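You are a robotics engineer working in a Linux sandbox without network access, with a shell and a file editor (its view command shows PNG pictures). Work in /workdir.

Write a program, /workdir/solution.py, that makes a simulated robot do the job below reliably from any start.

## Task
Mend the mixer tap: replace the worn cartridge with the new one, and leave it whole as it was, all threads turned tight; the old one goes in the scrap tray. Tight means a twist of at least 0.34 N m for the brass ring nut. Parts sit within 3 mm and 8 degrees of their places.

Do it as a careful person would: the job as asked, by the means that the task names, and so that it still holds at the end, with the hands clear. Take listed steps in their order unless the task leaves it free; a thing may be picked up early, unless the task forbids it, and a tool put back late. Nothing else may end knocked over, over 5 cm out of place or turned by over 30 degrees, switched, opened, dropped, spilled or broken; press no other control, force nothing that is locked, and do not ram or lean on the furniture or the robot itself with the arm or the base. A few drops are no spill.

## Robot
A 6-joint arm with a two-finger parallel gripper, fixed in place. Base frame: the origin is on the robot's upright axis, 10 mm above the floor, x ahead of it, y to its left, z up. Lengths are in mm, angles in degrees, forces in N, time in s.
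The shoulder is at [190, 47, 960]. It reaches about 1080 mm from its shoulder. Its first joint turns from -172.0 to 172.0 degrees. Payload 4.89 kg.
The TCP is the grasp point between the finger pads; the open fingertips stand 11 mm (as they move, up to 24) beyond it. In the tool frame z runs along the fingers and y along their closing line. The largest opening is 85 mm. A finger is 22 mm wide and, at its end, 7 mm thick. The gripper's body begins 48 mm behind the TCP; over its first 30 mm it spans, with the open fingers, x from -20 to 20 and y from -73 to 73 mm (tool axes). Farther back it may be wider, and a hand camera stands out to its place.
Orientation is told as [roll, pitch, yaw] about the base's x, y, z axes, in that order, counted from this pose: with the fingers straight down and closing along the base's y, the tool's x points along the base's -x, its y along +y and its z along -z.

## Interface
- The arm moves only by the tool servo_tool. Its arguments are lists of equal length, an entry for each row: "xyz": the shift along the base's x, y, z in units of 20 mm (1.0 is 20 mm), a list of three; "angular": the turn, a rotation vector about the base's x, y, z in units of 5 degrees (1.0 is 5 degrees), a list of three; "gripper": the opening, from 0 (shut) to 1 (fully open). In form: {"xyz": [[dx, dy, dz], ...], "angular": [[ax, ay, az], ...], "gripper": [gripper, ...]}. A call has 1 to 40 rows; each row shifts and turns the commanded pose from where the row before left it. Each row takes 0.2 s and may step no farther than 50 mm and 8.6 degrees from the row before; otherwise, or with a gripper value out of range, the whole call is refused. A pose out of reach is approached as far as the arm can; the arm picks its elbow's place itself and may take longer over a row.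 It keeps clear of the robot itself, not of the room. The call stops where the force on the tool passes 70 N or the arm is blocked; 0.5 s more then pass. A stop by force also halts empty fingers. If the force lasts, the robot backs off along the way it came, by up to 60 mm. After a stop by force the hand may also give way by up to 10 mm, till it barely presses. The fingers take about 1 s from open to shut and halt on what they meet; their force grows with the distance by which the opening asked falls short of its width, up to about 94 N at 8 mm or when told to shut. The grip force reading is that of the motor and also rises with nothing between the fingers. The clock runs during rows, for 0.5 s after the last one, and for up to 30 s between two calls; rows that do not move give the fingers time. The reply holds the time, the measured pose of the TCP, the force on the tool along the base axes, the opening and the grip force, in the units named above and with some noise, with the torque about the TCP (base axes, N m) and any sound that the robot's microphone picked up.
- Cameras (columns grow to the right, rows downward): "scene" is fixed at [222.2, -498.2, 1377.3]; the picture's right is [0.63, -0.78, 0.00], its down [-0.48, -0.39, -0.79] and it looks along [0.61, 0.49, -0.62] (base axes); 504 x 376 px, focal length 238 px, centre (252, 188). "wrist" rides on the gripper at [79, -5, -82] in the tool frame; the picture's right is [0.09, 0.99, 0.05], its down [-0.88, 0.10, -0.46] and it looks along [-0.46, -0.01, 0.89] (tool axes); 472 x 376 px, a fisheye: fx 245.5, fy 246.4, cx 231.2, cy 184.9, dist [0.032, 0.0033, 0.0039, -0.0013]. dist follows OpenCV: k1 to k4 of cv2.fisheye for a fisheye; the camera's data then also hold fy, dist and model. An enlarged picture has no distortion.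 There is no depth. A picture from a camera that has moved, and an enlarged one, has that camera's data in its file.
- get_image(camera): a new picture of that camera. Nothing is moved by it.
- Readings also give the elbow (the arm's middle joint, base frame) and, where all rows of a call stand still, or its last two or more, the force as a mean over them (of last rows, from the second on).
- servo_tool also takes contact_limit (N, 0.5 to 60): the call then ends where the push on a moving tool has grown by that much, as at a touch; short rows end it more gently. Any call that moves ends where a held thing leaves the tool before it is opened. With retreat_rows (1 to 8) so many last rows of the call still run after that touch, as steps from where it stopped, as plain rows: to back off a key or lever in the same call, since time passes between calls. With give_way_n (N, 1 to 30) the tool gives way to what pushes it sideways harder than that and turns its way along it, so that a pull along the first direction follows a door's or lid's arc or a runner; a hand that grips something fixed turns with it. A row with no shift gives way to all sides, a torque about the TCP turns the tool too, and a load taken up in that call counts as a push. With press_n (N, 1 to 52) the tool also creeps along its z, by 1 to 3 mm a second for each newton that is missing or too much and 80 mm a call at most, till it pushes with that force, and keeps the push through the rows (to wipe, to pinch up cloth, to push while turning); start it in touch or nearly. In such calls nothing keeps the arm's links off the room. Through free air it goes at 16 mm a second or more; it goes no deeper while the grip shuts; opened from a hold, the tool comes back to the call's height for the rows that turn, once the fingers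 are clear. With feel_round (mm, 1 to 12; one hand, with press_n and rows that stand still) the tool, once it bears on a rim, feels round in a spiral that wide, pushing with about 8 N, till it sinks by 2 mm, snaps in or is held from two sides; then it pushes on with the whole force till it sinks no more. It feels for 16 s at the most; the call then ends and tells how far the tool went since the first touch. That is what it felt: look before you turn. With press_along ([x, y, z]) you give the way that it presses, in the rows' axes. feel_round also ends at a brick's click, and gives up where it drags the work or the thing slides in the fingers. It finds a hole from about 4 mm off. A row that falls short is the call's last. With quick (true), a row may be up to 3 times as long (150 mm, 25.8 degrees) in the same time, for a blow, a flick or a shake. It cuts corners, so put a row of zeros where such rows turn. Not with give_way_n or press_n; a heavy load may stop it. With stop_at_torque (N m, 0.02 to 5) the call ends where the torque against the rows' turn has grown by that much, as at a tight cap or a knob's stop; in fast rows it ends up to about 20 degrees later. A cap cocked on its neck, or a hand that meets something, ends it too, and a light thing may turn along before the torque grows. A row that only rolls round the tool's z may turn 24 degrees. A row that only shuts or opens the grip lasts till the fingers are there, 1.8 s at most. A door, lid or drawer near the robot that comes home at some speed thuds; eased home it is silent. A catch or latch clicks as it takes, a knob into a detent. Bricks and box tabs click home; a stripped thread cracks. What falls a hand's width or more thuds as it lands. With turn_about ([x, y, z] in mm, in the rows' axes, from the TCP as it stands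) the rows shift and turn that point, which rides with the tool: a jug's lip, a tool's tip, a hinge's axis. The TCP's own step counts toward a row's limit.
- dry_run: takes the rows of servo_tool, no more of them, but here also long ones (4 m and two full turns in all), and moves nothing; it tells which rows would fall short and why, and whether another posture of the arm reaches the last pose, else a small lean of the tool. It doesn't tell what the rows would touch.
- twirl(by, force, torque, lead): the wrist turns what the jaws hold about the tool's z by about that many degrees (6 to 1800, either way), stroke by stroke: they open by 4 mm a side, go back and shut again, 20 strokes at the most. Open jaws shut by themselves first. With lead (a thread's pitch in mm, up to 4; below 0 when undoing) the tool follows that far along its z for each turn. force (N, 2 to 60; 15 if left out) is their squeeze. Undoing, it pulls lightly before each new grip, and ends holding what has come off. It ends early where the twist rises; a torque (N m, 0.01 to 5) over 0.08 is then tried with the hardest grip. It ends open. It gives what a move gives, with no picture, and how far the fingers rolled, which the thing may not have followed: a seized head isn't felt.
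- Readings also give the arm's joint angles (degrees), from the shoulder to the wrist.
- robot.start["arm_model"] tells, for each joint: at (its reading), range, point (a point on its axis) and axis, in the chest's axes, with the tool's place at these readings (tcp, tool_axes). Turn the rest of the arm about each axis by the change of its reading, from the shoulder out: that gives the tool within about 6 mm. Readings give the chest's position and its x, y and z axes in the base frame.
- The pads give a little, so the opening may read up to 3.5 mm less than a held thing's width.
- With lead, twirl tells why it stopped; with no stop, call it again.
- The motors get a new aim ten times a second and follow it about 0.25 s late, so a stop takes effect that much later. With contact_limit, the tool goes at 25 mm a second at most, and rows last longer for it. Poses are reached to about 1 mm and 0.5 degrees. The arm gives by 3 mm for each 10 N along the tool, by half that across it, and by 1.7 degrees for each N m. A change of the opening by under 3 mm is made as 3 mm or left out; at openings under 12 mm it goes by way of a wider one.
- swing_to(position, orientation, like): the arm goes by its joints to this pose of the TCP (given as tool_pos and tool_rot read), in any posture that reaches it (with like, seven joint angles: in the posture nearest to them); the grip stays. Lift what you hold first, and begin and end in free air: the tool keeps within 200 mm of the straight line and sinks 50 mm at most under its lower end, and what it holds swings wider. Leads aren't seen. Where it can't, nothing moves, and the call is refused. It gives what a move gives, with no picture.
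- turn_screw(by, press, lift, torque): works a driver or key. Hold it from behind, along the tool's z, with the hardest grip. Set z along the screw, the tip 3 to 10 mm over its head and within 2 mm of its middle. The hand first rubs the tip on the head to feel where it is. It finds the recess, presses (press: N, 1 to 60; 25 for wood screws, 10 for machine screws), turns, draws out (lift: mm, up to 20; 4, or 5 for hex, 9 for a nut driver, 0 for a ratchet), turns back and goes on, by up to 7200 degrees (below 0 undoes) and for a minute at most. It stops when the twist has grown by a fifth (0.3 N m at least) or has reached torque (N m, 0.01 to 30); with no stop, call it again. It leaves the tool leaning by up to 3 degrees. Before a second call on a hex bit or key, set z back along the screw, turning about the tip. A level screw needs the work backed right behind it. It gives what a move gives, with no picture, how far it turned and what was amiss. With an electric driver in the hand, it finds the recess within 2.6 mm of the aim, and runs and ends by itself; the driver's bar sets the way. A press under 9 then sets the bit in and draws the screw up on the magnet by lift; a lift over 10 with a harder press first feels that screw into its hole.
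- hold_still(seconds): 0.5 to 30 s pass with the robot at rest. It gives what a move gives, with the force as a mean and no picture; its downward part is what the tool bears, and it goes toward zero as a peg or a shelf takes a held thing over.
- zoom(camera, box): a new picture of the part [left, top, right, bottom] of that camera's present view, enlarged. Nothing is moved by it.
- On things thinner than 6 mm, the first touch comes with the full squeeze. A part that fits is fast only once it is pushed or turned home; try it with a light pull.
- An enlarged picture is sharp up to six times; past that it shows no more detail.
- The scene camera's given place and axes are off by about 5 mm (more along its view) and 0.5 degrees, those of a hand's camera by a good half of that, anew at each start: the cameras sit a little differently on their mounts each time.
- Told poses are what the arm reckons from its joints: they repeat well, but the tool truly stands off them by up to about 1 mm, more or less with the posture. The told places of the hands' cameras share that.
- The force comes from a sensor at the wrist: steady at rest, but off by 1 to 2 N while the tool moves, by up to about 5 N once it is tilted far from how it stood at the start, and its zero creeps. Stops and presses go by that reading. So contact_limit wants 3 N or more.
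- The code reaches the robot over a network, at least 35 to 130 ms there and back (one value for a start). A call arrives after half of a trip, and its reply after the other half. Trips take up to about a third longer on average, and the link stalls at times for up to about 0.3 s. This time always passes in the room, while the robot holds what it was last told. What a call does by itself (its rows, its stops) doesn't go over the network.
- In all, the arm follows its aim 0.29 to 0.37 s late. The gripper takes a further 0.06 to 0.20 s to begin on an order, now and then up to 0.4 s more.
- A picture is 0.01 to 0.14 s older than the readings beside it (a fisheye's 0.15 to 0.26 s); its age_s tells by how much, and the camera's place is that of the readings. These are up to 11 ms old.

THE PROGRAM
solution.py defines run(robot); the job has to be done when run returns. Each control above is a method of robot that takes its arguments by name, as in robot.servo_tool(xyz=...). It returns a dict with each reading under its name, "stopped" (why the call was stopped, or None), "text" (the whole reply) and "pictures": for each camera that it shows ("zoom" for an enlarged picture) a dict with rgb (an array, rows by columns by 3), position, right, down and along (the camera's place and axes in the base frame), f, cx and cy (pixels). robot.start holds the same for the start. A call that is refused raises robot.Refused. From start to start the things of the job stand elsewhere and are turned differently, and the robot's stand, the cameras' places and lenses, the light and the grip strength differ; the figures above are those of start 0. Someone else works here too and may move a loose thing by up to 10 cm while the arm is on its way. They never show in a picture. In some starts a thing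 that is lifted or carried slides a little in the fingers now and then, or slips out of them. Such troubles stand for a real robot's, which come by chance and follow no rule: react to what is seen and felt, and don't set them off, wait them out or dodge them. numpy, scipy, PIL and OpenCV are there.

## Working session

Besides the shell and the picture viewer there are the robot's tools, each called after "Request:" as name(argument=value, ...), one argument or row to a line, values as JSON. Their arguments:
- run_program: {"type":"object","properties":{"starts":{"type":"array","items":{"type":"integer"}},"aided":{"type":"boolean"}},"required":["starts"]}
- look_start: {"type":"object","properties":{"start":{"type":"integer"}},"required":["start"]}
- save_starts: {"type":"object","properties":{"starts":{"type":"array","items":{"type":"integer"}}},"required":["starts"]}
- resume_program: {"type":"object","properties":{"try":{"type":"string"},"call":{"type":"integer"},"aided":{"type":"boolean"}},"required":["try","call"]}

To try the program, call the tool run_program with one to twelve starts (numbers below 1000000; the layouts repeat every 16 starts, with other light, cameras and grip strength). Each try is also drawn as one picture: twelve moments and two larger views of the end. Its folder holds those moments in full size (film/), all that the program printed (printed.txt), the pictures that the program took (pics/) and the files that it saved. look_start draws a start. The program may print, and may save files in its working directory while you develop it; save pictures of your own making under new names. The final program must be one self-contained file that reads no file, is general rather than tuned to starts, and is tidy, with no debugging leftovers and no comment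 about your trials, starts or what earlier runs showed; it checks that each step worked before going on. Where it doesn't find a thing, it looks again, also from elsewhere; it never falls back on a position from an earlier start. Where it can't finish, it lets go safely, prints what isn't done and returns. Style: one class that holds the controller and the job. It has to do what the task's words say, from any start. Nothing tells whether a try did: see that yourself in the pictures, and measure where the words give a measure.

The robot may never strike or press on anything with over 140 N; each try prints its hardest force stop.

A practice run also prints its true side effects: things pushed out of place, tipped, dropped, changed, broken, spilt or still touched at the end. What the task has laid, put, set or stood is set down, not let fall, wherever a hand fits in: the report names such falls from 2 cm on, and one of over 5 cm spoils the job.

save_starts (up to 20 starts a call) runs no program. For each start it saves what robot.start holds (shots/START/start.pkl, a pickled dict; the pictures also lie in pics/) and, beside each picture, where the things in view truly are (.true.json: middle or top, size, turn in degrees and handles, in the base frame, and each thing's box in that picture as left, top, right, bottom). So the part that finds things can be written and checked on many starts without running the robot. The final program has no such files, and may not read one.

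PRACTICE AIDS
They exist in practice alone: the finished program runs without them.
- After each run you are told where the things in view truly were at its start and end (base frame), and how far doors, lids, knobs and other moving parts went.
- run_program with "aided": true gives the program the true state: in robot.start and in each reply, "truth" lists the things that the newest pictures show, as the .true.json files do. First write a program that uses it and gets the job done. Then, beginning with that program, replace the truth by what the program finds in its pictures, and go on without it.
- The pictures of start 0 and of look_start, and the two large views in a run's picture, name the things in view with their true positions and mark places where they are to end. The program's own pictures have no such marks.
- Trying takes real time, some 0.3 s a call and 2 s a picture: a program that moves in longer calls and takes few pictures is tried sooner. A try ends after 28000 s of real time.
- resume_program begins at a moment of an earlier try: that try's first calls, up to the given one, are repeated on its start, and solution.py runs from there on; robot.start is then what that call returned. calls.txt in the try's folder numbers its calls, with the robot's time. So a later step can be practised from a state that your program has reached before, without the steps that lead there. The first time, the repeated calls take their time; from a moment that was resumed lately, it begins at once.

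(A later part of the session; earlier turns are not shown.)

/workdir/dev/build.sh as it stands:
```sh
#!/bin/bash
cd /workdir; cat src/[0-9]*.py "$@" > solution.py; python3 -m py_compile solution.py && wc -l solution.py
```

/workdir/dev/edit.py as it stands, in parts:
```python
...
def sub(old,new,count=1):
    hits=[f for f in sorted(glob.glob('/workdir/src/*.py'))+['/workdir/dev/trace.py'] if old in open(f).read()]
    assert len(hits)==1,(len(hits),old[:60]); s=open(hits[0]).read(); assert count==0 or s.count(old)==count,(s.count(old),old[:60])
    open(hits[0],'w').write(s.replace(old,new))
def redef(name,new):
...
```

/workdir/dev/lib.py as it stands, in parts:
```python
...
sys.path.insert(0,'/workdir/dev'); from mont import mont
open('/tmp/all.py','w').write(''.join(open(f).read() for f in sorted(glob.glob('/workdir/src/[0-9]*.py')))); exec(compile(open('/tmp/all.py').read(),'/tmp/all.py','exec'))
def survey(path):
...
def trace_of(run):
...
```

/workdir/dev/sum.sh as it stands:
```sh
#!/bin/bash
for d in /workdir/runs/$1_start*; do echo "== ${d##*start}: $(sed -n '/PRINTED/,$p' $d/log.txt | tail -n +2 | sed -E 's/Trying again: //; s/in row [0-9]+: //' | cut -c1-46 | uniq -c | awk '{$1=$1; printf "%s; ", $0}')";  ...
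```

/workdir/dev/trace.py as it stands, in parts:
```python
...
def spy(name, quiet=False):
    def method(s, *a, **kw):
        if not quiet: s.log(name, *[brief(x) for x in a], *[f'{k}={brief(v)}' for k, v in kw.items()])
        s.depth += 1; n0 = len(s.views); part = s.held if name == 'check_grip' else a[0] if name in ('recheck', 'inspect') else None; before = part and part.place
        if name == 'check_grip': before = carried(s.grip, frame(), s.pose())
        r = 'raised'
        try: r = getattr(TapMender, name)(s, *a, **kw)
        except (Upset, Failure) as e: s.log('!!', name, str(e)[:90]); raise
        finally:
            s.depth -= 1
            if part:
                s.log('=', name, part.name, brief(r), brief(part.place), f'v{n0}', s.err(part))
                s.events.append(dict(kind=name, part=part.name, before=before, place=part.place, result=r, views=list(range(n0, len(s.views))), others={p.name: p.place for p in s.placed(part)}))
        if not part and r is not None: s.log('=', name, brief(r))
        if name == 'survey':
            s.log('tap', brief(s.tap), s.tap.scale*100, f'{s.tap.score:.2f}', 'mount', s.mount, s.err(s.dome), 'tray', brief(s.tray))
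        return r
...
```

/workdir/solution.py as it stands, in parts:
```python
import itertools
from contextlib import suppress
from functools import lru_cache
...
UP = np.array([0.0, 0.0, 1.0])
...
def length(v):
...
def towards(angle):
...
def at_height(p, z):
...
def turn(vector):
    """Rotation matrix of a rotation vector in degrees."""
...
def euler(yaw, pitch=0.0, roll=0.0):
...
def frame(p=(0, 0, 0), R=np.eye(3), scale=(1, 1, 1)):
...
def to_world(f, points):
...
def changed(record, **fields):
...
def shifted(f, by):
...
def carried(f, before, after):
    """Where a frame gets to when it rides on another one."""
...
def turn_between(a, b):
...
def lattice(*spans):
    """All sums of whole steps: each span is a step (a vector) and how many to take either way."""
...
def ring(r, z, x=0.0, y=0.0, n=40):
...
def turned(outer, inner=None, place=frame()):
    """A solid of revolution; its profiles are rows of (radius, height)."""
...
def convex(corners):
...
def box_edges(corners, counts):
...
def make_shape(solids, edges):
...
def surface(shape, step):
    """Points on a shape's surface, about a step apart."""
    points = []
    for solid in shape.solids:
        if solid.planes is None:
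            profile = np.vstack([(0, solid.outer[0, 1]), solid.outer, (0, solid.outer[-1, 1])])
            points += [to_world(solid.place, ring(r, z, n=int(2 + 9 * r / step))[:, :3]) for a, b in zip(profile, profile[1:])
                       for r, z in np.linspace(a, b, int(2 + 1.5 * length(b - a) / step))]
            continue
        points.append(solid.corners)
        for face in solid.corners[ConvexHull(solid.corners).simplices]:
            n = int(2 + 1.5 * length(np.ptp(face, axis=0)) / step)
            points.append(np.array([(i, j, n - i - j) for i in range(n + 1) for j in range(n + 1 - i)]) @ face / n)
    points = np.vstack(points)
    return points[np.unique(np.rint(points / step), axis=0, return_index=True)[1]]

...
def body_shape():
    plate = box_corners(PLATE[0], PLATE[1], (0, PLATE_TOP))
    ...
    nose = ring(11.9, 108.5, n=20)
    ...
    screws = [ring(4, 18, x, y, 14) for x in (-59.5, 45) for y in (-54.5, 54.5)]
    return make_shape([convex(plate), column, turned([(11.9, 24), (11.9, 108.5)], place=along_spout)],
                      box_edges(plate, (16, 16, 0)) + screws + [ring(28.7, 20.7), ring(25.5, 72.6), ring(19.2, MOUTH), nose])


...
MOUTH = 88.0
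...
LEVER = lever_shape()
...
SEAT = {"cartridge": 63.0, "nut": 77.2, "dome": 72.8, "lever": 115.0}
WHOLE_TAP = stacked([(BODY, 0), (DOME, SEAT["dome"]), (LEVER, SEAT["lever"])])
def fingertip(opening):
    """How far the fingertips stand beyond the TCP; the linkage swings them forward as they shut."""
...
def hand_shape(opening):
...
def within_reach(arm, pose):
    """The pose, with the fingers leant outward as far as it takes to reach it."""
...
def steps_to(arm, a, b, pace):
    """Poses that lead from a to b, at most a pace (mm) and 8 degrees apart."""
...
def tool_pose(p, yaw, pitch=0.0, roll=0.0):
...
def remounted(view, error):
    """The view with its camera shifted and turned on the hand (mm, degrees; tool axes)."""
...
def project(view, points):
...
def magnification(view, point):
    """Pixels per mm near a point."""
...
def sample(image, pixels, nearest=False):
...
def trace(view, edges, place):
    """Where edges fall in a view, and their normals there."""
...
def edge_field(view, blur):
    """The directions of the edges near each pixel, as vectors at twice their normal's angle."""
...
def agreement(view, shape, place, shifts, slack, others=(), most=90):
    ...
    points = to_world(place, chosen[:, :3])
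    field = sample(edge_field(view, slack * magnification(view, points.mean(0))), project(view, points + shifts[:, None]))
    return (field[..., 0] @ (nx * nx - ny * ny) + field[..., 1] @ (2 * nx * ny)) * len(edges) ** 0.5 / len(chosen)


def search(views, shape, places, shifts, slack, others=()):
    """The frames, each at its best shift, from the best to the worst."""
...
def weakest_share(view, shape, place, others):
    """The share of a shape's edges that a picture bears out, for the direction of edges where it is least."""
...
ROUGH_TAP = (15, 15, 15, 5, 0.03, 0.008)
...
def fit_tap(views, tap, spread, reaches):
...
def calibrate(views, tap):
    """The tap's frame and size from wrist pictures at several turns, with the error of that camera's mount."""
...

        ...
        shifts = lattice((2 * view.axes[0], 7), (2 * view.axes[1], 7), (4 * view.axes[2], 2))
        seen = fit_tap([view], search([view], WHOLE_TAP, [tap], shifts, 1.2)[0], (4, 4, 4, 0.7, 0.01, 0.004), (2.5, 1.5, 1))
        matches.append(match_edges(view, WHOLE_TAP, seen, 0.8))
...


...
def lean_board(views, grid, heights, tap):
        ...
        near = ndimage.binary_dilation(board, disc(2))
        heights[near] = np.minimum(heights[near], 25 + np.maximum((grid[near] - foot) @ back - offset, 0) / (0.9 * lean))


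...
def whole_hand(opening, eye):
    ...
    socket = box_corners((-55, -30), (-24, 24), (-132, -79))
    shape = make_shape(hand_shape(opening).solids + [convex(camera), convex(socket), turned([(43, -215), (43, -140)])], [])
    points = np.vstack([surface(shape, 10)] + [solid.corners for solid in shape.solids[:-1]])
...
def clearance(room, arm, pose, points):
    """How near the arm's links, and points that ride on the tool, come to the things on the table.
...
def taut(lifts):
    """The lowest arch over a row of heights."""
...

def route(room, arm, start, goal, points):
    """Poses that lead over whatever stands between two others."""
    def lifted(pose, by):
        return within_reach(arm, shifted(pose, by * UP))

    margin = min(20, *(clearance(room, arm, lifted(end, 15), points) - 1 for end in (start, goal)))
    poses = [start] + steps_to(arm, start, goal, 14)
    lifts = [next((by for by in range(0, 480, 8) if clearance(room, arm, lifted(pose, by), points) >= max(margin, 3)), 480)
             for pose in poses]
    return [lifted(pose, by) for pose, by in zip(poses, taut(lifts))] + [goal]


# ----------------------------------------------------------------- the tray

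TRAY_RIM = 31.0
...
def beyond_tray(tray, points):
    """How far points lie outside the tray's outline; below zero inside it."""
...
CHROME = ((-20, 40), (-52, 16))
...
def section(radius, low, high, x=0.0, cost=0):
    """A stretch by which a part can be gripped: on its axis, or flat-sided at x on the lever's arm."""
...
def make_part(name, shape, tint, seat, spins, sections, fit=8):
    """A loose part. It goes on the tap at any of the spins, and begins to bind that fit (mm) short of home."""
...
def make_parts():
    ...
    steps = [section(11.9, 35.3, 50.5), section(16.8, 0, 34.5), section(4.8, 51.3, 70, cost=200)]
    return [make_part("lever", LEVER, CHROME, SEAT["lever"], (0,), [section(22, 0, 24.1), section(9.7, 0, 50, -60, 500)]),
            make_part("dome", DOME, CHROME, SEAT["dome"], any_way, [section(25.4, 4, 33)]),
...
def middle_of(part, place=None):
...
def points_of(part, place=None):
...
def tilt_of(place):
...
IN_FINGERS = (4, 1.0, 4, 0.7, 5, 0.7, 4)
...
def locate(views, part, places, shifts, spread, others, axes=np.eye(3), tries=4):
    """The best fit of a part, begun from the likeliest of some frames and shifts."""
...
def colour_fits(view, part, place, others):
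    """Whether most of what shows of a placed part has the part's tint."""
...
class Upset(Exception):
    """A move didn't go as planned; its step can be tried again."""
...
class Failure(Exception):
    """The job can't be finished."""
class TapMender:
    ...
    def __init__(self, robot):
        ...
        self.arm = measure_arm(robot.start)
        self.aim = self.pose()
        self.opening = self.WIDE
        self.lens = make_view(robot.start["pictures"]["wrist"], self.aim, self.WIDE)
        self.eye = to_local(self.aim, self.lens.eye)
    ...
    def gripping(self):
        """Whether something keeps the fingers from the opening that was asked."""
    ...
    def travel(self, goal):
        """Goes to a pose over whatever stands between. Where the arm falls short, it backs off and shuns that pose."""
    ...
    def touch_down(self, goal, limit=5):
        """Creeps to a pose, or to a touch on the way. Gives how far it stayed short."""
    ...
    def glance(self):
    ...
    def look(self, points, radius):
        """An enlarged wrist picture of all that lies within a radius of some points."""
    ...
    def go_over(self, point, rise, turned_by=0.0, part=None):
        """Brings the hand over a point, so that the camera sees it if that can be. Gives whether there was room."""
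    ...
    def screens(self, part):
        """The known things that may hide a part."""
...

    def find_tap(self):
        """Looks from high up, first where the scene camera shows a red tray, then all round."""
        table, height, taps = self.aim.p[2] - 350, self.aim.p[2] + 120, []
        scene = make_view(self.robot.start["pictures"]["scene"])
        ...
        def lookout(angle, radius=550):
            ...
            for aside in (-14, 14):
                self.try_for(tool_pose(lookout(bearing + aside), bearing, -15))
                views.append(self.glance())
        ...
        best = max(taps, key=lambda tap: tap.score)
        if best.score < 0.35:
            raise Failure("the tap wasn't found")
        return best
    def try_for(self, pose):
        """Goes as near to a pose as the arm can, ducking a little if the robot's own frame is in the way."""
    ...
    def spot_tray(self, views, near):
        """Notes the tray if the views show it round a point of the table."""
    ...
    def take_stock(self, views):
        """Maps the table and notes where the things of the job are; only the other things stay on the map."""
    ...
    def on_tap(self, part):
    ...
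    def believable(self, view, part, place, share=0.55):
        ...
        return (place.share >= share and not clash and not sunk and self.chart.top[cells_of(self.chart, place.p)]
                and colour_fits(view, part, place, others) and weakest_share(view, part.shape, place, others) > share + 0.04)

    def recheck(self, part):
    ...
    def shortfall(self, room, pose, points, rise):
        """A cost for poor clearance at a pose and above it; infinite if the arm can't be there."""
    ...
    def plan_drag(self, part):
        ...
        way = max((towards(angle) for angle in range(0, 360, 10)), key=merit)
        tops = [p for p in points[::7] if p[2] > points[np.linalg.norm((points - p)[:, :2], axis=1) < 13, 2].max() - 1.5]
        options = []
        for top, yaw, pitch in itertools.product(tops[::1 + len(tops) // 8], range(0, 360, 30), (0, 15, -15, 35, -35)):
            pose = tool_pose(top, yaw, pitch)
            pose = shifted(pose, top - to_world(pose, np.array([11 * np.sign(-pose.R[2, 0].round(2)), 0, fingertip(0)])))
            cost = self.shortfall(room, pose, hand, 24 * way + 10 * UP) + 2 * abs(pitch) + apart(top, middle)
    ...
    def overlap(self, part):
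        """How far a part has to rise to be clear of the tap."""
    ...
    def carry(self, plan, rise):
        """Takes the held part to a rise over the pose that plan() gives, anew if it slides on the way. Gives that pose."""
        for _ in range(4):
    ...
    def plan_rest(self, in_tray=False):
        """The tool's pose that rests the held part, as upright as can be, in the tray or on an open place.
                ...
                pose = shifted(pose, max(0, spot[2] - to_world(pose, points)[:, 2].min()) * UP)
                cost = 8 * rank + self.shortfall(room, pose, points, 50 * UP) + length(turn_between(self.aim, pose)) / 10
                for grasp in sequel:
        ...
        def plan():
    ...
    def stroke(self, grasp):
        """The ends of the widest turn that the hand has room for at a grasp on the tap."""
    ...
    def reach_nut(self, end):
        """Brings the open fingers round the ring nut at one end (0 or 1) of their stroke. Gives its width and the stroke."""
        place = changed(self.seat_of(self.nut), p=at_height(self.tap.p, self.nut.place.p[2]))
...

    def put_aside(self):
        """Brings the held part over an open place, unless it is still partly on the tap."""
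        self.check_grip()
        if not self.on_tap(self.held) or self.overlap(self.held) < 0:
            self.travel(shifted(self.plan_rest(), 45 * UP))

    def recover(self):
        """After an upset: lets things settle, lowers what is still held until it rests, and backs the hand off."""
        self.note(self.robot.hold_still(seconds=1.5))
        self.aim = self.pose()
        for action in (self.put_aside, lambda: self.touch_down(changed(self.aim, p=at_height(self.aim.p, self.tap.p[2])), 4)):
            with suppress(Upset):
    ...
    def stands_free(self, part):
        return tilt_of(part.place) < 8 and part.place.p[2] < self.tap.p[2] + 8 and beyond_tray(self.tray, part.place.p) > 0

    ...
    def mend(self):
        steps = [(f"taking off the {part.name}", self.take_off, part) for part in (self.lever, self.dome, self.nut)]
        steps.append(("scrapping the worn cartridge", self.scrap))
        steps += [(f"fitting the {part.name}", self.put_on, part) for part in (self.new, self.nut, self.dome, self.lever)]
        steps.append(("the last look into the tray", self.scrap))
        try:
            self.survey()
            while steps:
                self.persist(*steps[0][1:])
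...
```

```bash
cd /workdir && cat > /tmp/e.py <<'E'
exec(open('/workdir/dev/edit.py').read())
import re
# survey with retries
sub('''        self.aim = self.pose()
        self.opening = self.WIDE
''','''        self.home = self.aim = self.pose()
        self.opening = self.WIDE
''')
sub("table, height, taps = self.aim.p[2] - 350, self.aim.p[2] + 120, []","table, height, taps = self.home.p[2] - 350, self.home.p[2] + 120, []")
sub('''        if best.score < 0.35:
            raise Failure("the tap wasn't found")''','''        if best.score < 0.35:
            raise Upset("the tap wasn't found")''')
sub('''    def find_tap(self):''','''    def find_tap(self, skew):''')
sub("self.try_for(tool_pose(lookout(bearing + aside), bearing, -15))","self.try_for(tool_pose(lookout(bearing + aside + skew), bearing, -15))")
redef('survey','''
    def survey(self, skew):
        """Measures the tap and the camera's mount, maps the table, and finds the tray and the new cartridge."""
        tap, wide, close = self.find_tap(skew), [], []
        bearing = self.bearing(tap.p)
        for angle in np.clip((bearing - 26, bearing + 26), -80, 80):
            self.try_for(tool_pose(at_height(self.arm.root + 350 * towards(angle), tap.p[2] + 440), angle))
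            wide.append(self.glance())
        for aside in (210, -210, 0, 400, -400):
            self.try_for(tool_pose(tap.p + euler(bearing) @ (-110, aside + 5 * skew, 440), bearing, -10))
            wide.append(self.glance())
            if len(close) < 3:
                close.append(self.look(tap.p + 60 * UP, 135))
            if len(close) == 3 and self.spot_tray(wide, tap.p):
                break
        else:
            raise Upset("the scrap tray wasn't found")
        self.tap = fit_tap(close, tap, ROUGH_TAP, (10, 6, 4, 2, 2))
        if self.tap.score < 0.3:
            raise Upset("the tap isn't where it seemed to be")
        self.take_stock(wide)
        self.go_over(self.tray.p, 300)
        wide.append(self.glance())
        for turned_by, rise in ((0, 130), (-90, 55), (0, 55), (90, 55)):
            self.go_over(to_world(self.tap, 148 * UP), rise, turned_by + 3 * skew, self.lever)
            wide.append(self.glance())
            close.append(self.look(self.tap.p + 70 * UP, 100))
        tap, mount = calibrate(close, self.tap)
        if tap.score < 0.45:
            raise Upset("the tap couldn't be measured")
        self.tap, self.mount = tap, mount
        wide = [remounted(changed(view, cache={}), mount) for view in wide]
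        self.spot_tray(wide, tap.p)
        self.take_stock(wide)

    def get_bearings(self):
        """Surveys the workplace, again from other places if need be."""
        for skew in (0, 9, -9):
            try:
                return self.survey(skew)
            except Upset as upset:
                print(f"Looking again: {upset}")
                self.try_for(changed(self.aim, p=at_height(self.aim.p, self.home.p[2] + 120)))
        raise Failure("the workplace couldn't be made out")
''')
sub('''            self.survey()
            while steps''','''            self.get_bearings()
            while steps''')
# long lines
sub('''            points += [to_world(solid.place, ring(r, z, n=int(2 + 9 * r / step))[:, :3]) for a, b in zip(profile, profile[1:])
''','''            points += [to_world(solid.place, ring(r, z, n=int(2 + 9 * r / step))[:, :3])
                       for a, b in zip(profile, profile[1:])
''')
sub('''    return make_shape([convex(plate), column, turned([(11.9, 24), (11.9, 108.5)], place=along_spout)],
                      box_edges(plate, (16, 16, 0)) + screws + [ring(28.7, 20.7), ring(25.5, 72.6), ring(19.2, MOUTH), nose])''','''    rims = [ring(28.7, 20.7), ring(25.5, 72.6), ring(19.2, MOUTH), nose]
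    return make_shape([convex(plate), column, turned([(11.9, 24), (11.9, 108.5)], place=along_spout)],
                      box_edges(plate, (16, 16, 0)) + screws + rims)''')
sub('''    field = sample(edge_field(view, slack * magnification(view, points.mean(0))), project(view, points + shifts[:, None]))''','''    blur = slack * magnification(view, points.mean(0))
    field = sample(edge_field(view, blur), project(view, points + shifts[:, None]))''')
sub('''        seen = fit_tap([view], search([view], WHOLE_TAP, [tap], shifts, 1.2)[0], (4, 4, 4, 0.7, 0.01, 0.004), (2.5, 1.5, 1))''','''        seen = search([view], WHOLE_TAP, [tap], shifts, 1.2)[0]
        seen = fit_tap([view], seen, (4, 4, 4, 0.7, 0.01, 0.004), (2.5, 1.5, 1))''')
sub('''        heights[near] = np.minimum(heights[near], 25 + np.maximum((grid[near] - foot) @ back - offset, 0) / (0.9 * lean))''','''        depths = np.maximum((grid[near] - foot) @ back - offset, 0)
        heights[near] = np.minimum(heights[near], 25 + depths / (0.9 * lean))''')
sub('''    shape = make_shape(hand_shape(opening).solids + [convex(camera), convex(socket), turned([(43, -215), (43, -140)])], [])''','''    flange = turned([(43, -215), (43, -140)])
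    shape = make_shape(hand_shape(opening).solids + [convex(camera), convex(socket), flange], [])''')
redef('route','''
def route(room, arm, start, goal, points):
    """Poses that lead over whatever stands between two others."""
    def lifted(pose, by):
        return within_reach(arm, shifted(pose, by * UP))

    def gap(pose, by):
        return clearance(room, arm, lifted(pose, by), points)

    margin = np.clip(min(gap(start, 15), gap(goal, 15)) - 1, 3, 20)
    poses = [start] + steps_to(arm, start, goal, 14)
    lifts = [next((by for by in range(0, 480, 8) if gap(pose, by) >= margin), 480) for pose in poses]
    return [lifted(pose, by) for pose, by in zip(poses, taut(lifts))] + [goal]
''')
sub('''    return [make_part("lever", LEVER, CHROME, SEAT["lever"], (0,), [section(22, 0, 24.1), section(9.7, 0, 50, -60, 500)]),''','''    hub_and_arm = [section(22, 0, 24.1), section(9.7, 0, 50, -60, 500)]
    return [make_part("lever", LEVER, CHROME, SEAT["lever"], (0,), hub_and_arm),''')
sub('''                and colour_fits(view, part, place, others) and weakest_share(view, part.shape, place, others) > share + 0.04)''','''                and colour_fits(view, part, place, others)
                and weakest_share(view, part.shape, place, others) > share + 0.04)''')
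sub('''        tops = [p for p in points[::7] if p[2] > points[np.linalg.norm((points - p)[:, :2], axis=1) < 13, 2].max() - 1.5]''','''        tops = [p for p in points[::7]
                if p[2] > points[np.linalg.norm((points - p)[:, :2], axis=1) < 13, 2].max() - 1.5]''')
sub('''            pose = shifted(pose, top - to_world(pose, np.array([11 * np.sign(-pose.R[2, 0].round(2)), 0, fingertip(0)])))''','''            lowest = to_world(pose, np.array([11 * np.sign(-pose.R[2, 0].round(2)), 0, fingertip(0)]))
            pose = shifted(pose, top - lowest)''')
redef('check_grip','''
    def search_fingers(self, view, part, axes):
        """The best fit of the held part: where it was or, if that fits poorly, slid and swung between the pads."""
        (x, y, z), others, middle = axes.T, self.screens(part), frame(middle_of(part))
        shifts = lattice((2 * x, 2), (2 * y, 1), (2 * z, 2))
        place = locate([view], part, [part.place], shifts, IN_FINGERS, others, axes)
        if place.share >= 0.7:
            return place
        spins = range(-16, 17, 8) if part is self.lever else (0,)
        places = [carried(changed(part.place, R=part.place.R @ euler(spin)), middle, changed(middle, R=turn(y * pitch)))
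                  for pitch in range(-63, 64, 7) for spin in spins]
        slid = locate([view], part, places, lattice((2.5 * x, 9), (2.5 * z, 9)) + 12 * z, IN_FINGERS, others, axes, 6)
        return slid if slid.score > 1.12 * place.score else place

    def check_grip(self):
        """Measures how the held part sits in the fingers. Gives how far it has shifted since the last time."""
        part, tool = self.held, self.pose()
        part.place = carried(self.grip, frame(), tool)
        if not self.gripping():
            raise Upset(f"the {part.name} isn't in the fingers")
        place = self.search_fingers(self.look(points_of(part)[::9], 14 if part is self.lever else 28), part, tool.R)
        if place.share < 0.4:
            raise Upset(f"the {part.name} isn't seen in the fingers")
        shift = np.linalg.norm(points_of(part, place) - points_of(part), axis=1).max()
        part.place, self.grip = place, carried(place, tool, frame())
        return shift
''')
sub('''"""Takes the held part to a rise over the pose that plan() gives, anew if it slides on the way. Gives that pose."""''','''"""Takes the held part to a rise over plan(), planning anew if it slides on the way. Gives that pose."""''')
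sub('''                cost = 8 * rank + self.shortfall(room, pose, points, 50 * UP) + length(turn_between(self.aim, pose)) / 10''','''                cost = 8 * rank + length(turn_between(self.aim, pose)) / 10
                cost += self.shortfall(room, pose, points, 50 * UP)''')
sub('''"""Brings the open fingers round the ring nut at one end (0 or 1) of their stroke. Gives its width and the stroke."""''','''"""Brings the open fingers round the ring nut at end 0 or 1 of their stroke. Gives its width and both ends."""''')
redef('put_aside','''
    def put_aside(self):
        """Brings the held part over an open place, unless it is still partly on the tap."""
        self.check_grip()
        if not self.on_tap(self.held) or self.overlap(self.held) < 0:
            self.travel(shifted(self.plan_rest(), 45 * UP))

    def lower(self):
        self.touch_down(changed(self.aim, p=at_height(self.aim.p, self.tap.p[2])), 4)
''')
sub('''(self.put_aside, lambda: self.touch_down(changed(self.aim, p=at_height(self.aim.p, self.tap.p[2])), 4))''','(self.put_aside, self.lower)')
sub('''        return tilt_of(part.place) < 8 and part.place.p[2] < self.tap.p[2] + 8 and beyond_tray(self.tray, part.place.p) > 0''','''        place = part.place
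        return tilt_of(place) < 8 and place.p[2] < self.tap.p[2] + 8 and beyond_tray(self.tray, place.p) > 0''')
sub('''        steps = [(f"taking off the {part.name}", self.take_off, part) for part in (self.lever, self.dome, self.nut)]
''','''        covers = [self.lever, self.dome, self.nut]
        steps = [(f"taking off the {part.name}", self.take_off, part) for part in covers]
''')
sub('''for part in (self.new, self.nut, self.dome, self.lever)]''','''for part in [self.new] + covers[::-1]]''')
sub('''import itertools
from contextlib''','''"""Mends a mixer tap: takes off its lever, dome and ring nut, changes the cartridge and puts all back.

Things are found by laying the edges of their models on those in the wrist camera's pictures. A height map of
the table keeps the arm clear of the rest. Every step starts from a fresh look at its part and is repeated
until such a look shows it done, so a part that has slipped or been moved is simply found and taken again.
"""

import itertools
from contextlib''')
for f in sorted(glob.glob('/workdir/src/[0-9]*.py')):
    s=re.sub(r'\n{4,}','\n\n\n',open(f).read()).strip('\n')+'\n'
    open(f,'w').write(('' if '10_' in f else '\n' if s.startswith('    ') else '\n\n')+s)
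s=open('/workdir/dev/trace.py').read()
E
python3 /tmp/e.py; dev/build.sh; awk 'length>120{print FILENAME":"FNR": "length}' src/*.py; python3 - <<'E'
import ast,re
s=open('/workdir/solution.py').read(); t=ast.parse(s)
names=[n.name for n in ast.walk(t) if isinstance(n,(ast.FunctionDef,ast.ClassDef))]+[x.id for n in t.body if isinstance(n,ast.Assign) for x in n.targets if isinstance(x,ast.Name)]
used=[n.id for n in ast.walk(t) if isinstance(n,ast.Name) and isinstance(n.ctx,ast.Load)]+[n.attr for n in ast.walk(t) if isinstance(n,ast.Attribute)]
print('unused',[n for n in names if n not in used]); print(len(re.findall(r'\n{4,}',s)))
E
dev/build.sh dev/trace.py; python3 -c "exec(open('solution.py').read())"
```

```text
2047 solution.py
unused ['on_level', '__init__']
0
2120 solution.py
```

```bash
cd /workdir && cat > /tmp/e.py <<'E'
exec(open('/workdir/dev/edit.py').read())
redef('on_level',''); redef('sight','')
sub('''            except Upset as upset:
                print(f"Trying again''','''            except (Upset, self.robot.Refused) as upset:
                print(f"Trying again''')
E
python3 /tmp/e.py; dev/build.sh dev/trace.py; grep -n "[^_]sight(" solution.py; python3 -c "exec(open('solution.py').read())"
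```

```text
2106 solution.py
```

Request:
run_program(
  starts=[115,131,147,163,76,78,79,80,81,85,86,87],
  aided=true,
)

```text
start 115: the program ran to its end; ended at 887 s after 424 calls; force stops 0; side effects: none; picture: runs/030_start115/film.png
truly, at the start (base frame, mm): new cartridge middle [28.0, -814.0, 872.0], turned 175.0 degrees; chrome dome middle [195.0, -736.0, 934.0], turned -140.0 degrees; tap lever middle [173.0, -710.0, 978.0], turned -140.0 degrees; scrap top [405.0, -557.0, 836.0], turned -180.0 degrees; scrap tray middle [405.0, -557.0, 847.0], turned -180.0 degrees
truly, at the end (base frame, mm): chrome dome middle [195.0, -736.0, 934.0], turned -142.0 degrees; tap lever middle [174.0, -709.0, 978.0], turned -142.0 degrees; worn cartridge middle [408.0, -555.0, 876.0], turned -135.0 degrees; scrap top [405.0, -557.0, 836.0], turned -180.0 degrees; leaflet middle [336.0, -908.0, 978.0], turned -140.0 degrees; scrap tray middle [405.0, -557.0, 847.0], turned -180.0 degrees
0 retries; The tap is mended.
calls 424 pics 83 real 784

start 131: the program ran to its end; ended at 859 s after 414 calls; force stops 0; side effects: none; picture: runs/030_start131/film.png
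truly, at the start (base frame, mm): new cartridge middle [28.0, -814.0, 872.0], turned 175.0 degrees; chrome dome middle [195.0, -736.0, 934.0], turned -140.0 degrees; tap lever middle [173.0, -710.0, 978.0], turned -140.0 degrees; scrap top [405.0, -557.0, 836.0], turned -180.0 degrees; sage refill soap bottle middle [-30.0, -1063.0, 943.0], turned -37.0 degrees
truly, at the end (base frame, mm): chrome dome middle [195.0, -736.0, 934.0], turned -142.0 degrees; tap lever middle [173.0, -710.0, 978.0], turned -141.0 degrees; worn cartridge middle [409.0, -557.0, 876.0], turned -136.0 degrees; scrap top [405.0, -557.0, 836.0], turned -180.0 degrees; leaflet middle [336.0, -908.0, 978.0], turned -140.0 degrees; scrap tray middle [405.0, -557.0, 847.0], turned -180.0 degrees
0 retries; The tap is mended.
calls 414 pics 83 real 758

start 147: the program ran to its end; ended at 942 s after 457 calls; force stops 0; side effects: none; picture: runs/030_start147/film.png
truly, at the start (base frame, mm): new cartridge middle [28.0, -814.0, 872.0], turned 175.0 degrees; chrome dome middle [195.0, -736.0, 934.0], turned -140.0 degrees; tap lever middle [173.0, -710.0, 978.0], turned -140.0 degrees; scrap top [405.0, -557.0, 836.0], turned -180.0 degrees
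truly, at the end (base frame, mm): chrome dome middle [195.0, -736.0, 934.0], turned -140.0 degrees; tap lever middle [173.0, -710.0, 978.0], turned -141.0 degrees; worn cartridge middle [409.0, -556.0, 876.0], turned -135.0 degrees; scrap top [405.0, -557.0, 836.0], turned -180.0 degrees; leaflet middle [336.0, -908.0, 978.0], turned -140.0 degrees; scrap tray middle [405.0, -557.0, 847.0], turned -180.0 degrees
2 retries; The tap is mended.
calls 457 pics 100 real 880

start 163: the program ran to its end; ended at 294 s after 190 calls; force stops 0; side effects: none; picture: runs/030_start163/film.png
truly, at the start (base frame, mm): new cartridge middle [28.0, -814.0, 872.0], turned 175.0 degrees; chrome dome middle [195.0, -736.0, 934.0], turned -140.0 degrees; tap lever middle [173.0, -710.0, 978.0], turned -140.0 degrees; scrap top [405.0, -557.0, 836.0], turned -180.0 degrees
truly, at the end (base frame, mm): new cartridge middle [28.0, -814.0, 872.0], turned 175.0 degrees; chrome dome middle [195.0, -736.0, 934.0], turned -140.0 degrees; tap lever middle [173.0, -710.0, 978.0], turned -140.0 degrees; scrap top [405.0, -557.0, 836.0], turned -180.0 degrees; scrap tray middle [405.0, -557.0, 847.0], turned -180.0 degrees
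3 retries; Stopped: the workplace couldn't be made out. Not done: taking off the 
calls 190 pics 36 real 320

start 76: the program ran to its end; ended at 863 s after 392 calls; force stops 0; side effects: none; picture: runs/030_start76/film.png
truly, at the start (base frame, mm): new cartridge middle [816.0, -418.0, 843.0], turned 163.0 degrees; chrome dome middle [788.0, -321.0, 903.0], turned -86.0 degrees; tap lever middle [755.0, -324.0, 945.0], turned -86.0 degrees; scrap top [766.0, -77.0, 809.0], turned -109.0 degrees; scrap tray middle [766.0, -77.0, 820.0], turned -109.0 degrees
truly, at the end (base frame, mm): chrome dome middle [788.0, -321.0, 903.0], turned -85.0 degrees; tap lever middle [755.0, -323.0, 945.0], turned -86.0 degrees; worn cartridge middle [770.0, -74.0, 847.0], turned -75.0 degrees; scrap top [766.0, -77.0, 809.0], turned -109.0 degrees; scrap tray middle [766.0, -77.0, 820.0], turned -109.0 degrees; hair dye box middle [717.0, -603.0, 893.0], turned 44.0 degrees; leaflet middle [1037.0, -249.0, 953.0], turned -93.0 degrees
0 retries; The tap is mended.
calls 392 pics 83 real 769

start 78: the program ran to its end; ended at 801 s after 394 calls; force stops 0; side effects: none; picture: runs/030_start78/film.png
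truly, at the start (base frame, mm): new cartridge middle [606.0, -545.0, 754.0], turned -12.0 degrees; chrome dome middle [722.0, -296.0, 806.0], turned -90.0 degrees; tap lever middle [692.0, -296.0, 842.0], turned -90.0 degrees; scrap top [613.0, -169.0, 725.0], turned -71.0 degrees
truly, at the end (base frame, mm): chrome dome middle [722.0, -296.0, 806.0], turned -89.0 degrees; tap lever middle [692.0, -296.0, 842.0], turned -89.0 degrees; worn cartridge middle [613.0, -169.0, 758.0], turned -74.0 degrees; scrap top [613.0, -169.0, 725.0], turned -71.0 degrees; scrap tray middle [613.0, -169.0, 735.0], turned -71.0 degrees; mint foot cream tube middle [756.0, -533.0, 782.0], turned 173.0 degrees; leaflet middle [1006.0, -278.0, 851.0], turned -99.0 degrees; warm light bulb box middle [733.0, 93.0, 770.0], turned 92.0 degrees
0 retries; The tap is mended.
calls 394 pics 83 real 756

start 79: the program ran to its end; ended at 763 s after 390 calls; force stops 0; side effects: none; picture: runs/030_start79/film.png
truly, at the start (base frame, mm): new cartridge middle [774.0, -302.0, 720.0], turned 25.0 degrees; chrome dome middle [771.0, -157.0, 776.0], turned -87.0 degrees; tap lever middle [739.0, -159.0, 815.0], turned -87.0 degrees; scrap top [711.0, 86.0, 689.0], turned -68.0 degrees; scrap tray middle [711.0, 86.0, 698.0], turned -68.0 degrees
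truly, at the end (base frame, mm): chrome dome middle [771.0, -157.0, 776.0], turned -90.0 degrees; tap lever middle [739.0, -159.0, 815.0], turned -86.0 degrees; worn cartridge middle [713.0, 87.0, 724.0], turned -72.0 degrees; scrap top [711.0, 86.0, 689.0], turned -68.0 degrees; scrap tray middle [711.0, 86.0, 698.0], turned -68.0 degrees; leaflet middle [1012.0, -157.0, 809.0], turned -104.0 degrees
0 retries; The tap is mended.
calls 390 pics 83 real 754

start 80: the program ran to its end; ended at 778 s after 378 calls; force stops 0; side effects: none; picture: runs/030_start80/film.png
truly, at the start (base frame, mm): new cartridge middle [933.0, -264.0, 788.0], turned -32.0 degrees; chrome dome middle [888.0, -180.0, 844.0], turned -86.0 degrees; tap lever middle [857.0, -182.0, 883.0], turned -86.0 degrees; scrap top [815.0, 5.0, 756.0], turned -78.0 degrees; scrap tray middle [815.0, 5.0, 766.0], turned -78.0 degrees
truly, at the end (base frame, mm): chrome dome middle [888.0, -180.0, 844.0], turned -87.0 degrees; tap lever middle [857.0, -182.0, 883.0], turned -87.0 degrees; worn cartridge middle [816.0, 5.0, 792.0], turned -73.0 degrees; scrap top [815.0, 5.0, 756.0], turned -78.0 degrees; scrap tray middle [815.0, 5.0, 766.0], turned -78.0 degrees; toilet brush middle [1041.0, -400.0, 936.0], turned -125.0 degrees; leaflet middle [1138.0, -80.0, 870.0], turned -93.0 degrees
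0 retries; The tap is mended.
calls 378 pics 83 real 752

start 81: the program ran to its end; ended at 835 s after 417 calls; force stops 0; side effects: none; picture: runs/030_start81/film.png
truly, at the start (base frame, mm): new cartridge middle [888.0, -405.0, 706.0], turned 177.0 degrees; chrome dome middle [868.0, -277.0, 759.0], turned -90.0 degrees; tap lever middle [839.0, -277.0, 797.0], turned -90.0 degrees; scrap top [819.0, -58.0, 676.0], turned -53.0 degrees
truly, at the end (base frame, mm): chrome dome middle [868.0, -277.0, 759.0], turned -90.0 degrees; tap lever middle [839.0, -277.0, 797.0], turned -90.0 degrees; worn cartridge middle [821.0, -56.0, 710.0], turned -89.0 degrees; scrap top [819.0, -58.0, 676.0], turned -53.0 degrees; scrap tray middle [819.0, -58.0, 686.0], turned -53.0 degrees; leaflet middle [1099.0, -182.0, 794.0], turned -76.0 degrees
1 retries; The tap is mended.
calls 417 pics 90 real 780

start 85: the program ran to its end; ended at 2458 s after 1029 calls; force stops 0; side effects: none; picture: runs/030_start85/film.png
truly, at the start (base frame, mm): new cartridge middle [978.0, -161.0, 682.0], turned -79.0 degrees; chrome dome middle [851.0, -225.0, 737.0], turned -91.0 degrees; tap lever middle [822.0, -225.0, 776.0], turned -91.0 degrees; scrap top [886.0, -11.0, 650.0], turned -68.0 degrees; stain powder tub middle [707.0, -410.0, 706.0], turned 158.0 degrees
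truly, at the end (base frame, mm): chrome dome middle [851.0, -225.0, 737.0], turned -87.0 degrees; tap lever middle [822.0, -224.0, 776.0], turned -92.0 degrees; worn cartridge middle [889.0, -10.0, 686.0], turned -74.0 degrees; scrap top [886.0, -11.0, 650.0], turned -68.0 degrees; stain powder tub middle [707.0, -410.0, 706.0], turned 158.0 degrees; scrap tray middle [886.0, -11.0, 660.0], turned -68.0 degrees; leaflet middle [1122.0, -225.0, 769.0], turned -95.0 degrees
1 retries; The tap is mended.
calls 1029 pics 103 real 2256

start 86: the program ran to its end; ended at 797 s after 396 calls; force stops 0; side effects: none; picture: runs/030_start86/film.png
truly, at the start (base frame, mm): new cartridge middle [835.0, -343.0, 869.0], turned -45.0 degrees; chrome dome middle [824.0, -214.0, 932.0], turned -90.0 degrees; tap lever middle [790.0, -214.0, 973.0], turned -90.0 degrees; scrap top [826.0, -1.0, 834.0], turned -102.0 degrees
truly, at the end (base frame, mm): chrome dome middle [824.0, -214.0, 930.0], turned -92.0 degrees; tap lever middle [790.0, -213.0, 973.0], turned -91.0 degrees; worn cartridge middle [829.0, 2.0, 873.0], turned -90.0 degrees; scrap top [827.0, -2.0, 834.0], turned -102.0 degrees; scrap tray middle [827.0, -2.0, 844.0], turned -102.0 degrees; leaflet middle [1121.0, -154.0, 973.0], turned -81.0 degrees
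0 retries; The tap is mended.
calls 396 pics 83 real 736

start 87: the program ran to its end; ended at 828 s after 392 calls; force stops 0; side effects: none; picture: runs/030_start87/film.png
truly, at the start (base frame, mm): new cartridge middle [682.0, -378.0, 722.0], turned 136.0 degrees; chrome dome middle [791.0, -218.0, 779.0], turned -89.0 degrees; tap lever middle [761.0, -219.0, 819.0], turned -89.0 degrees; scrap top [780.0, 8.0, 689.0], turned -112.0 degrees
truly, at the end (base frame, mm): chrome dome middle [791.0, -218.0, 779.0], turned -89.0 degrees; tap lever middle [761.0, -219.0, 819.0], turned -88.0 degrees; worn cartridge middle [781.0, 9.0, 726.0], turned -89.0 degrees; scrap top [780.0, 8.0, 689.0], turned -112.0 degrees; leaflet middle [984.0, -286.0, 820.0], turned -99.0 degrees; scrap tray middle [780.0, 8.0, 699.0], turned -112.0 degrees; hair dye box middle [953.0, 12.0, 766.0], turned -109.0 degrees
0 retries; The tap is mended.
calls 392 pics 83 real 775
```

```bash
cd /workdir; cut -c1-62 runs/030_start163/log.txt | awk 'NR<14 || !/ \. \[/' | head -40; python3 - <<'E'
exec(open('/workdir/dev/lib.py').read())
d=trace_of('030_start163'); print(d.start['elbow'],d.start['joint angles'],d.start['tool_pos'],d.start['tool_rot'])
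E
cat runs/030_start163/pics/000_scene.json | cut -c1-60; grep -m2 -o "row [0-9]*: .*" runs/030_start163/log.txt; echo; grep -v ' \. \[' runs/030_start85/log.txt | grep -E 'stroke|unscrew|screw_on|!!|take_off|put_on' | cut -c1-150; dev/sum.sh 030 | grep == | grep -v ': 1 The tap' | cut -c1-200
```

```text
   0  survey 0
   1    . [-277.9 -510.7 1143.4] off [-34.4  22.9 -94.9] F [ 0
   3    . [-274.8 -511.6 1146.4] off [-78.9  46.4 -91.9] F [-0
   5    . [-271.8 -512.6 1148. ] off [-75.9  45.4 -70.3] F [ 0
   7    . [-266.3 -514.4 1150.8] off [-70.4  43.6 -42.5] F [ 0
   9    . [-258.7 -517.6 1154.4] off [-112.5   60.6  -83.9] F 
  11    . [-250.8 -520.6 1157.4] off [-104.6   57.6  -60.9] F 
  13    . [-240.5 -525.8 1160.1] off [-94.3  52.4 -33.2] F [0.
  15    . [-232.2 -528.5 1163.2] off [-137.2   65.5  -75.1] F 
  17    . [-224.2 -531.9 1165.1] off [-129.2   62.1  -53.2] F 
  19    . [-206.5 -539.8 1168. ] off [-111.5   54.2  -25.3] F 
  21    . [-199.2 -543.  1169.5] off [-156.5   62.2  -68.8] F 
  23    . [-190.1 -545.4 1172.3] off [-147.4   59.8  -46. ] F 
  50   = find_tap <[ 197.5 -736.6  837.8] t0 y-51>
  84   !! survey out of reach
  86  survey 9
  98   = find_tap <[ 197.2 -738.3  835.5] t0 y-50>
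 131   !! survey out of reach
 133  survey -9
 150   = find_tap <[ 196.9 -739.5  833.4] t0 y-51>
 182   !! survey out of reach
 184  recover
 190  PRINTED
Looking again: out of reach
Looking again: out of reach
Looking again: out of reach
Stopped: the workplace couldn't be made out. Not done: taking 
[-177.8, -229.0, 1228.0] [-137.2, 51.0, 0.0, 19.2, 250.2, -90.0, 42.8] [-288.9, -505.1, 1118.3] [0.0, 0.0, 0.0]
{"position": [398.5, -501.5, 1463.0], "right": [-0.7224, 0.6
row 2: joint 3 at its end (1 is at the shoulder); short by 25.0 mm and 0.0 
row 1: joint 3 at its end (1 is at the shoulder); short by 23.0 mm and 0.0 

  32  take_off lever
  53  = take_off False
  53  take_off lever
  59  = take_off True
  59  take_off dome
  82  = take_off False
  82  take_off dome
  88  = take_off True
  88  take_off ring nut
  93   unscrew
  93    = stroke [-155 155]
 128    !! unscrew stopped in row 6: the held thing left the tool; the commanded pose is now the measured one
 128   !! take_off stopped in row 6: the held thing left the tool; the commanded pose is now the measured one
 131  take_off ring nut
 136   unscrew
 136    = stroke [-155 155]
 161  = take_off False
 161  take_off ring nut
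 166  = take_off True
 200  put_on new cartridge
 243  = put_on False
 243  put_on new cartridge
 248  = put_on True
 248  put_on ring nut
 280  = put_on False
 280  put_on ring nut
 285   screw_on
 285    = stroke [-155 155]
 352   = screw_on False
 352  = put_on False
 352  put_on ring nut
 357   screw_on
 357    = stroke [-155 155]
 424   = screw_on False
 424  = put_on False
 424  put_on ring nut
 429   screw_on
 429    = stroke [-155 155]
 499   = screw_on False
 499  = put_on False
 499  put_on ring nut
 504   screw_on
 504    = stroke [-155 155]
 574   = screw_on False
 574  = put_on False
 574  put_on ring nut
 579   screw_on
 579    = stroke [-155 155]
 648   = screw_on False
 648  = put_on False
 648  put_on ring nut
 653   screw_on
 653    = stroke [-155 155]
 721   = screw_on False
 721  = put_on False
 721  put_on ring nut
 726   screw_on
 726    = stroke [-155 155]
 797   = screw_on False
 797  = put_on False
 797  put_on ring nut
 802   screw_on
 802    = stroke [-155 155]
 870   = screw_on False
 870  = put_on False
 870  put_on ring nut
 875   screw_on
 875    = stroke [-155 155]
 914   = screw_on True
 914  = put_on False
 914  put_on ring nut
 919  = put_on True
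 919  put_on dome
 958  = put_on False
 958  put_on dome
 976  = put_on False
 976  put_on dome
 981  = put_on True
 981  put_on lever
1015  = put_on False
1015  put_on lever
1020  = put_on True
== 147: 1 stopped the held thing left the tool; the comm; 1 the ring nut has been moved; 1 The tap is mended.; 
== 163: 3 Looking again: out of reach; 1 Stopped: the workplace couldn't be made out. N; 
== 81: 1 the dome has been moved; 1 The tap is mended.; 
== 85: 1 stopped the held thing left the tool; the comm; 1 The tap is mended.; 
```

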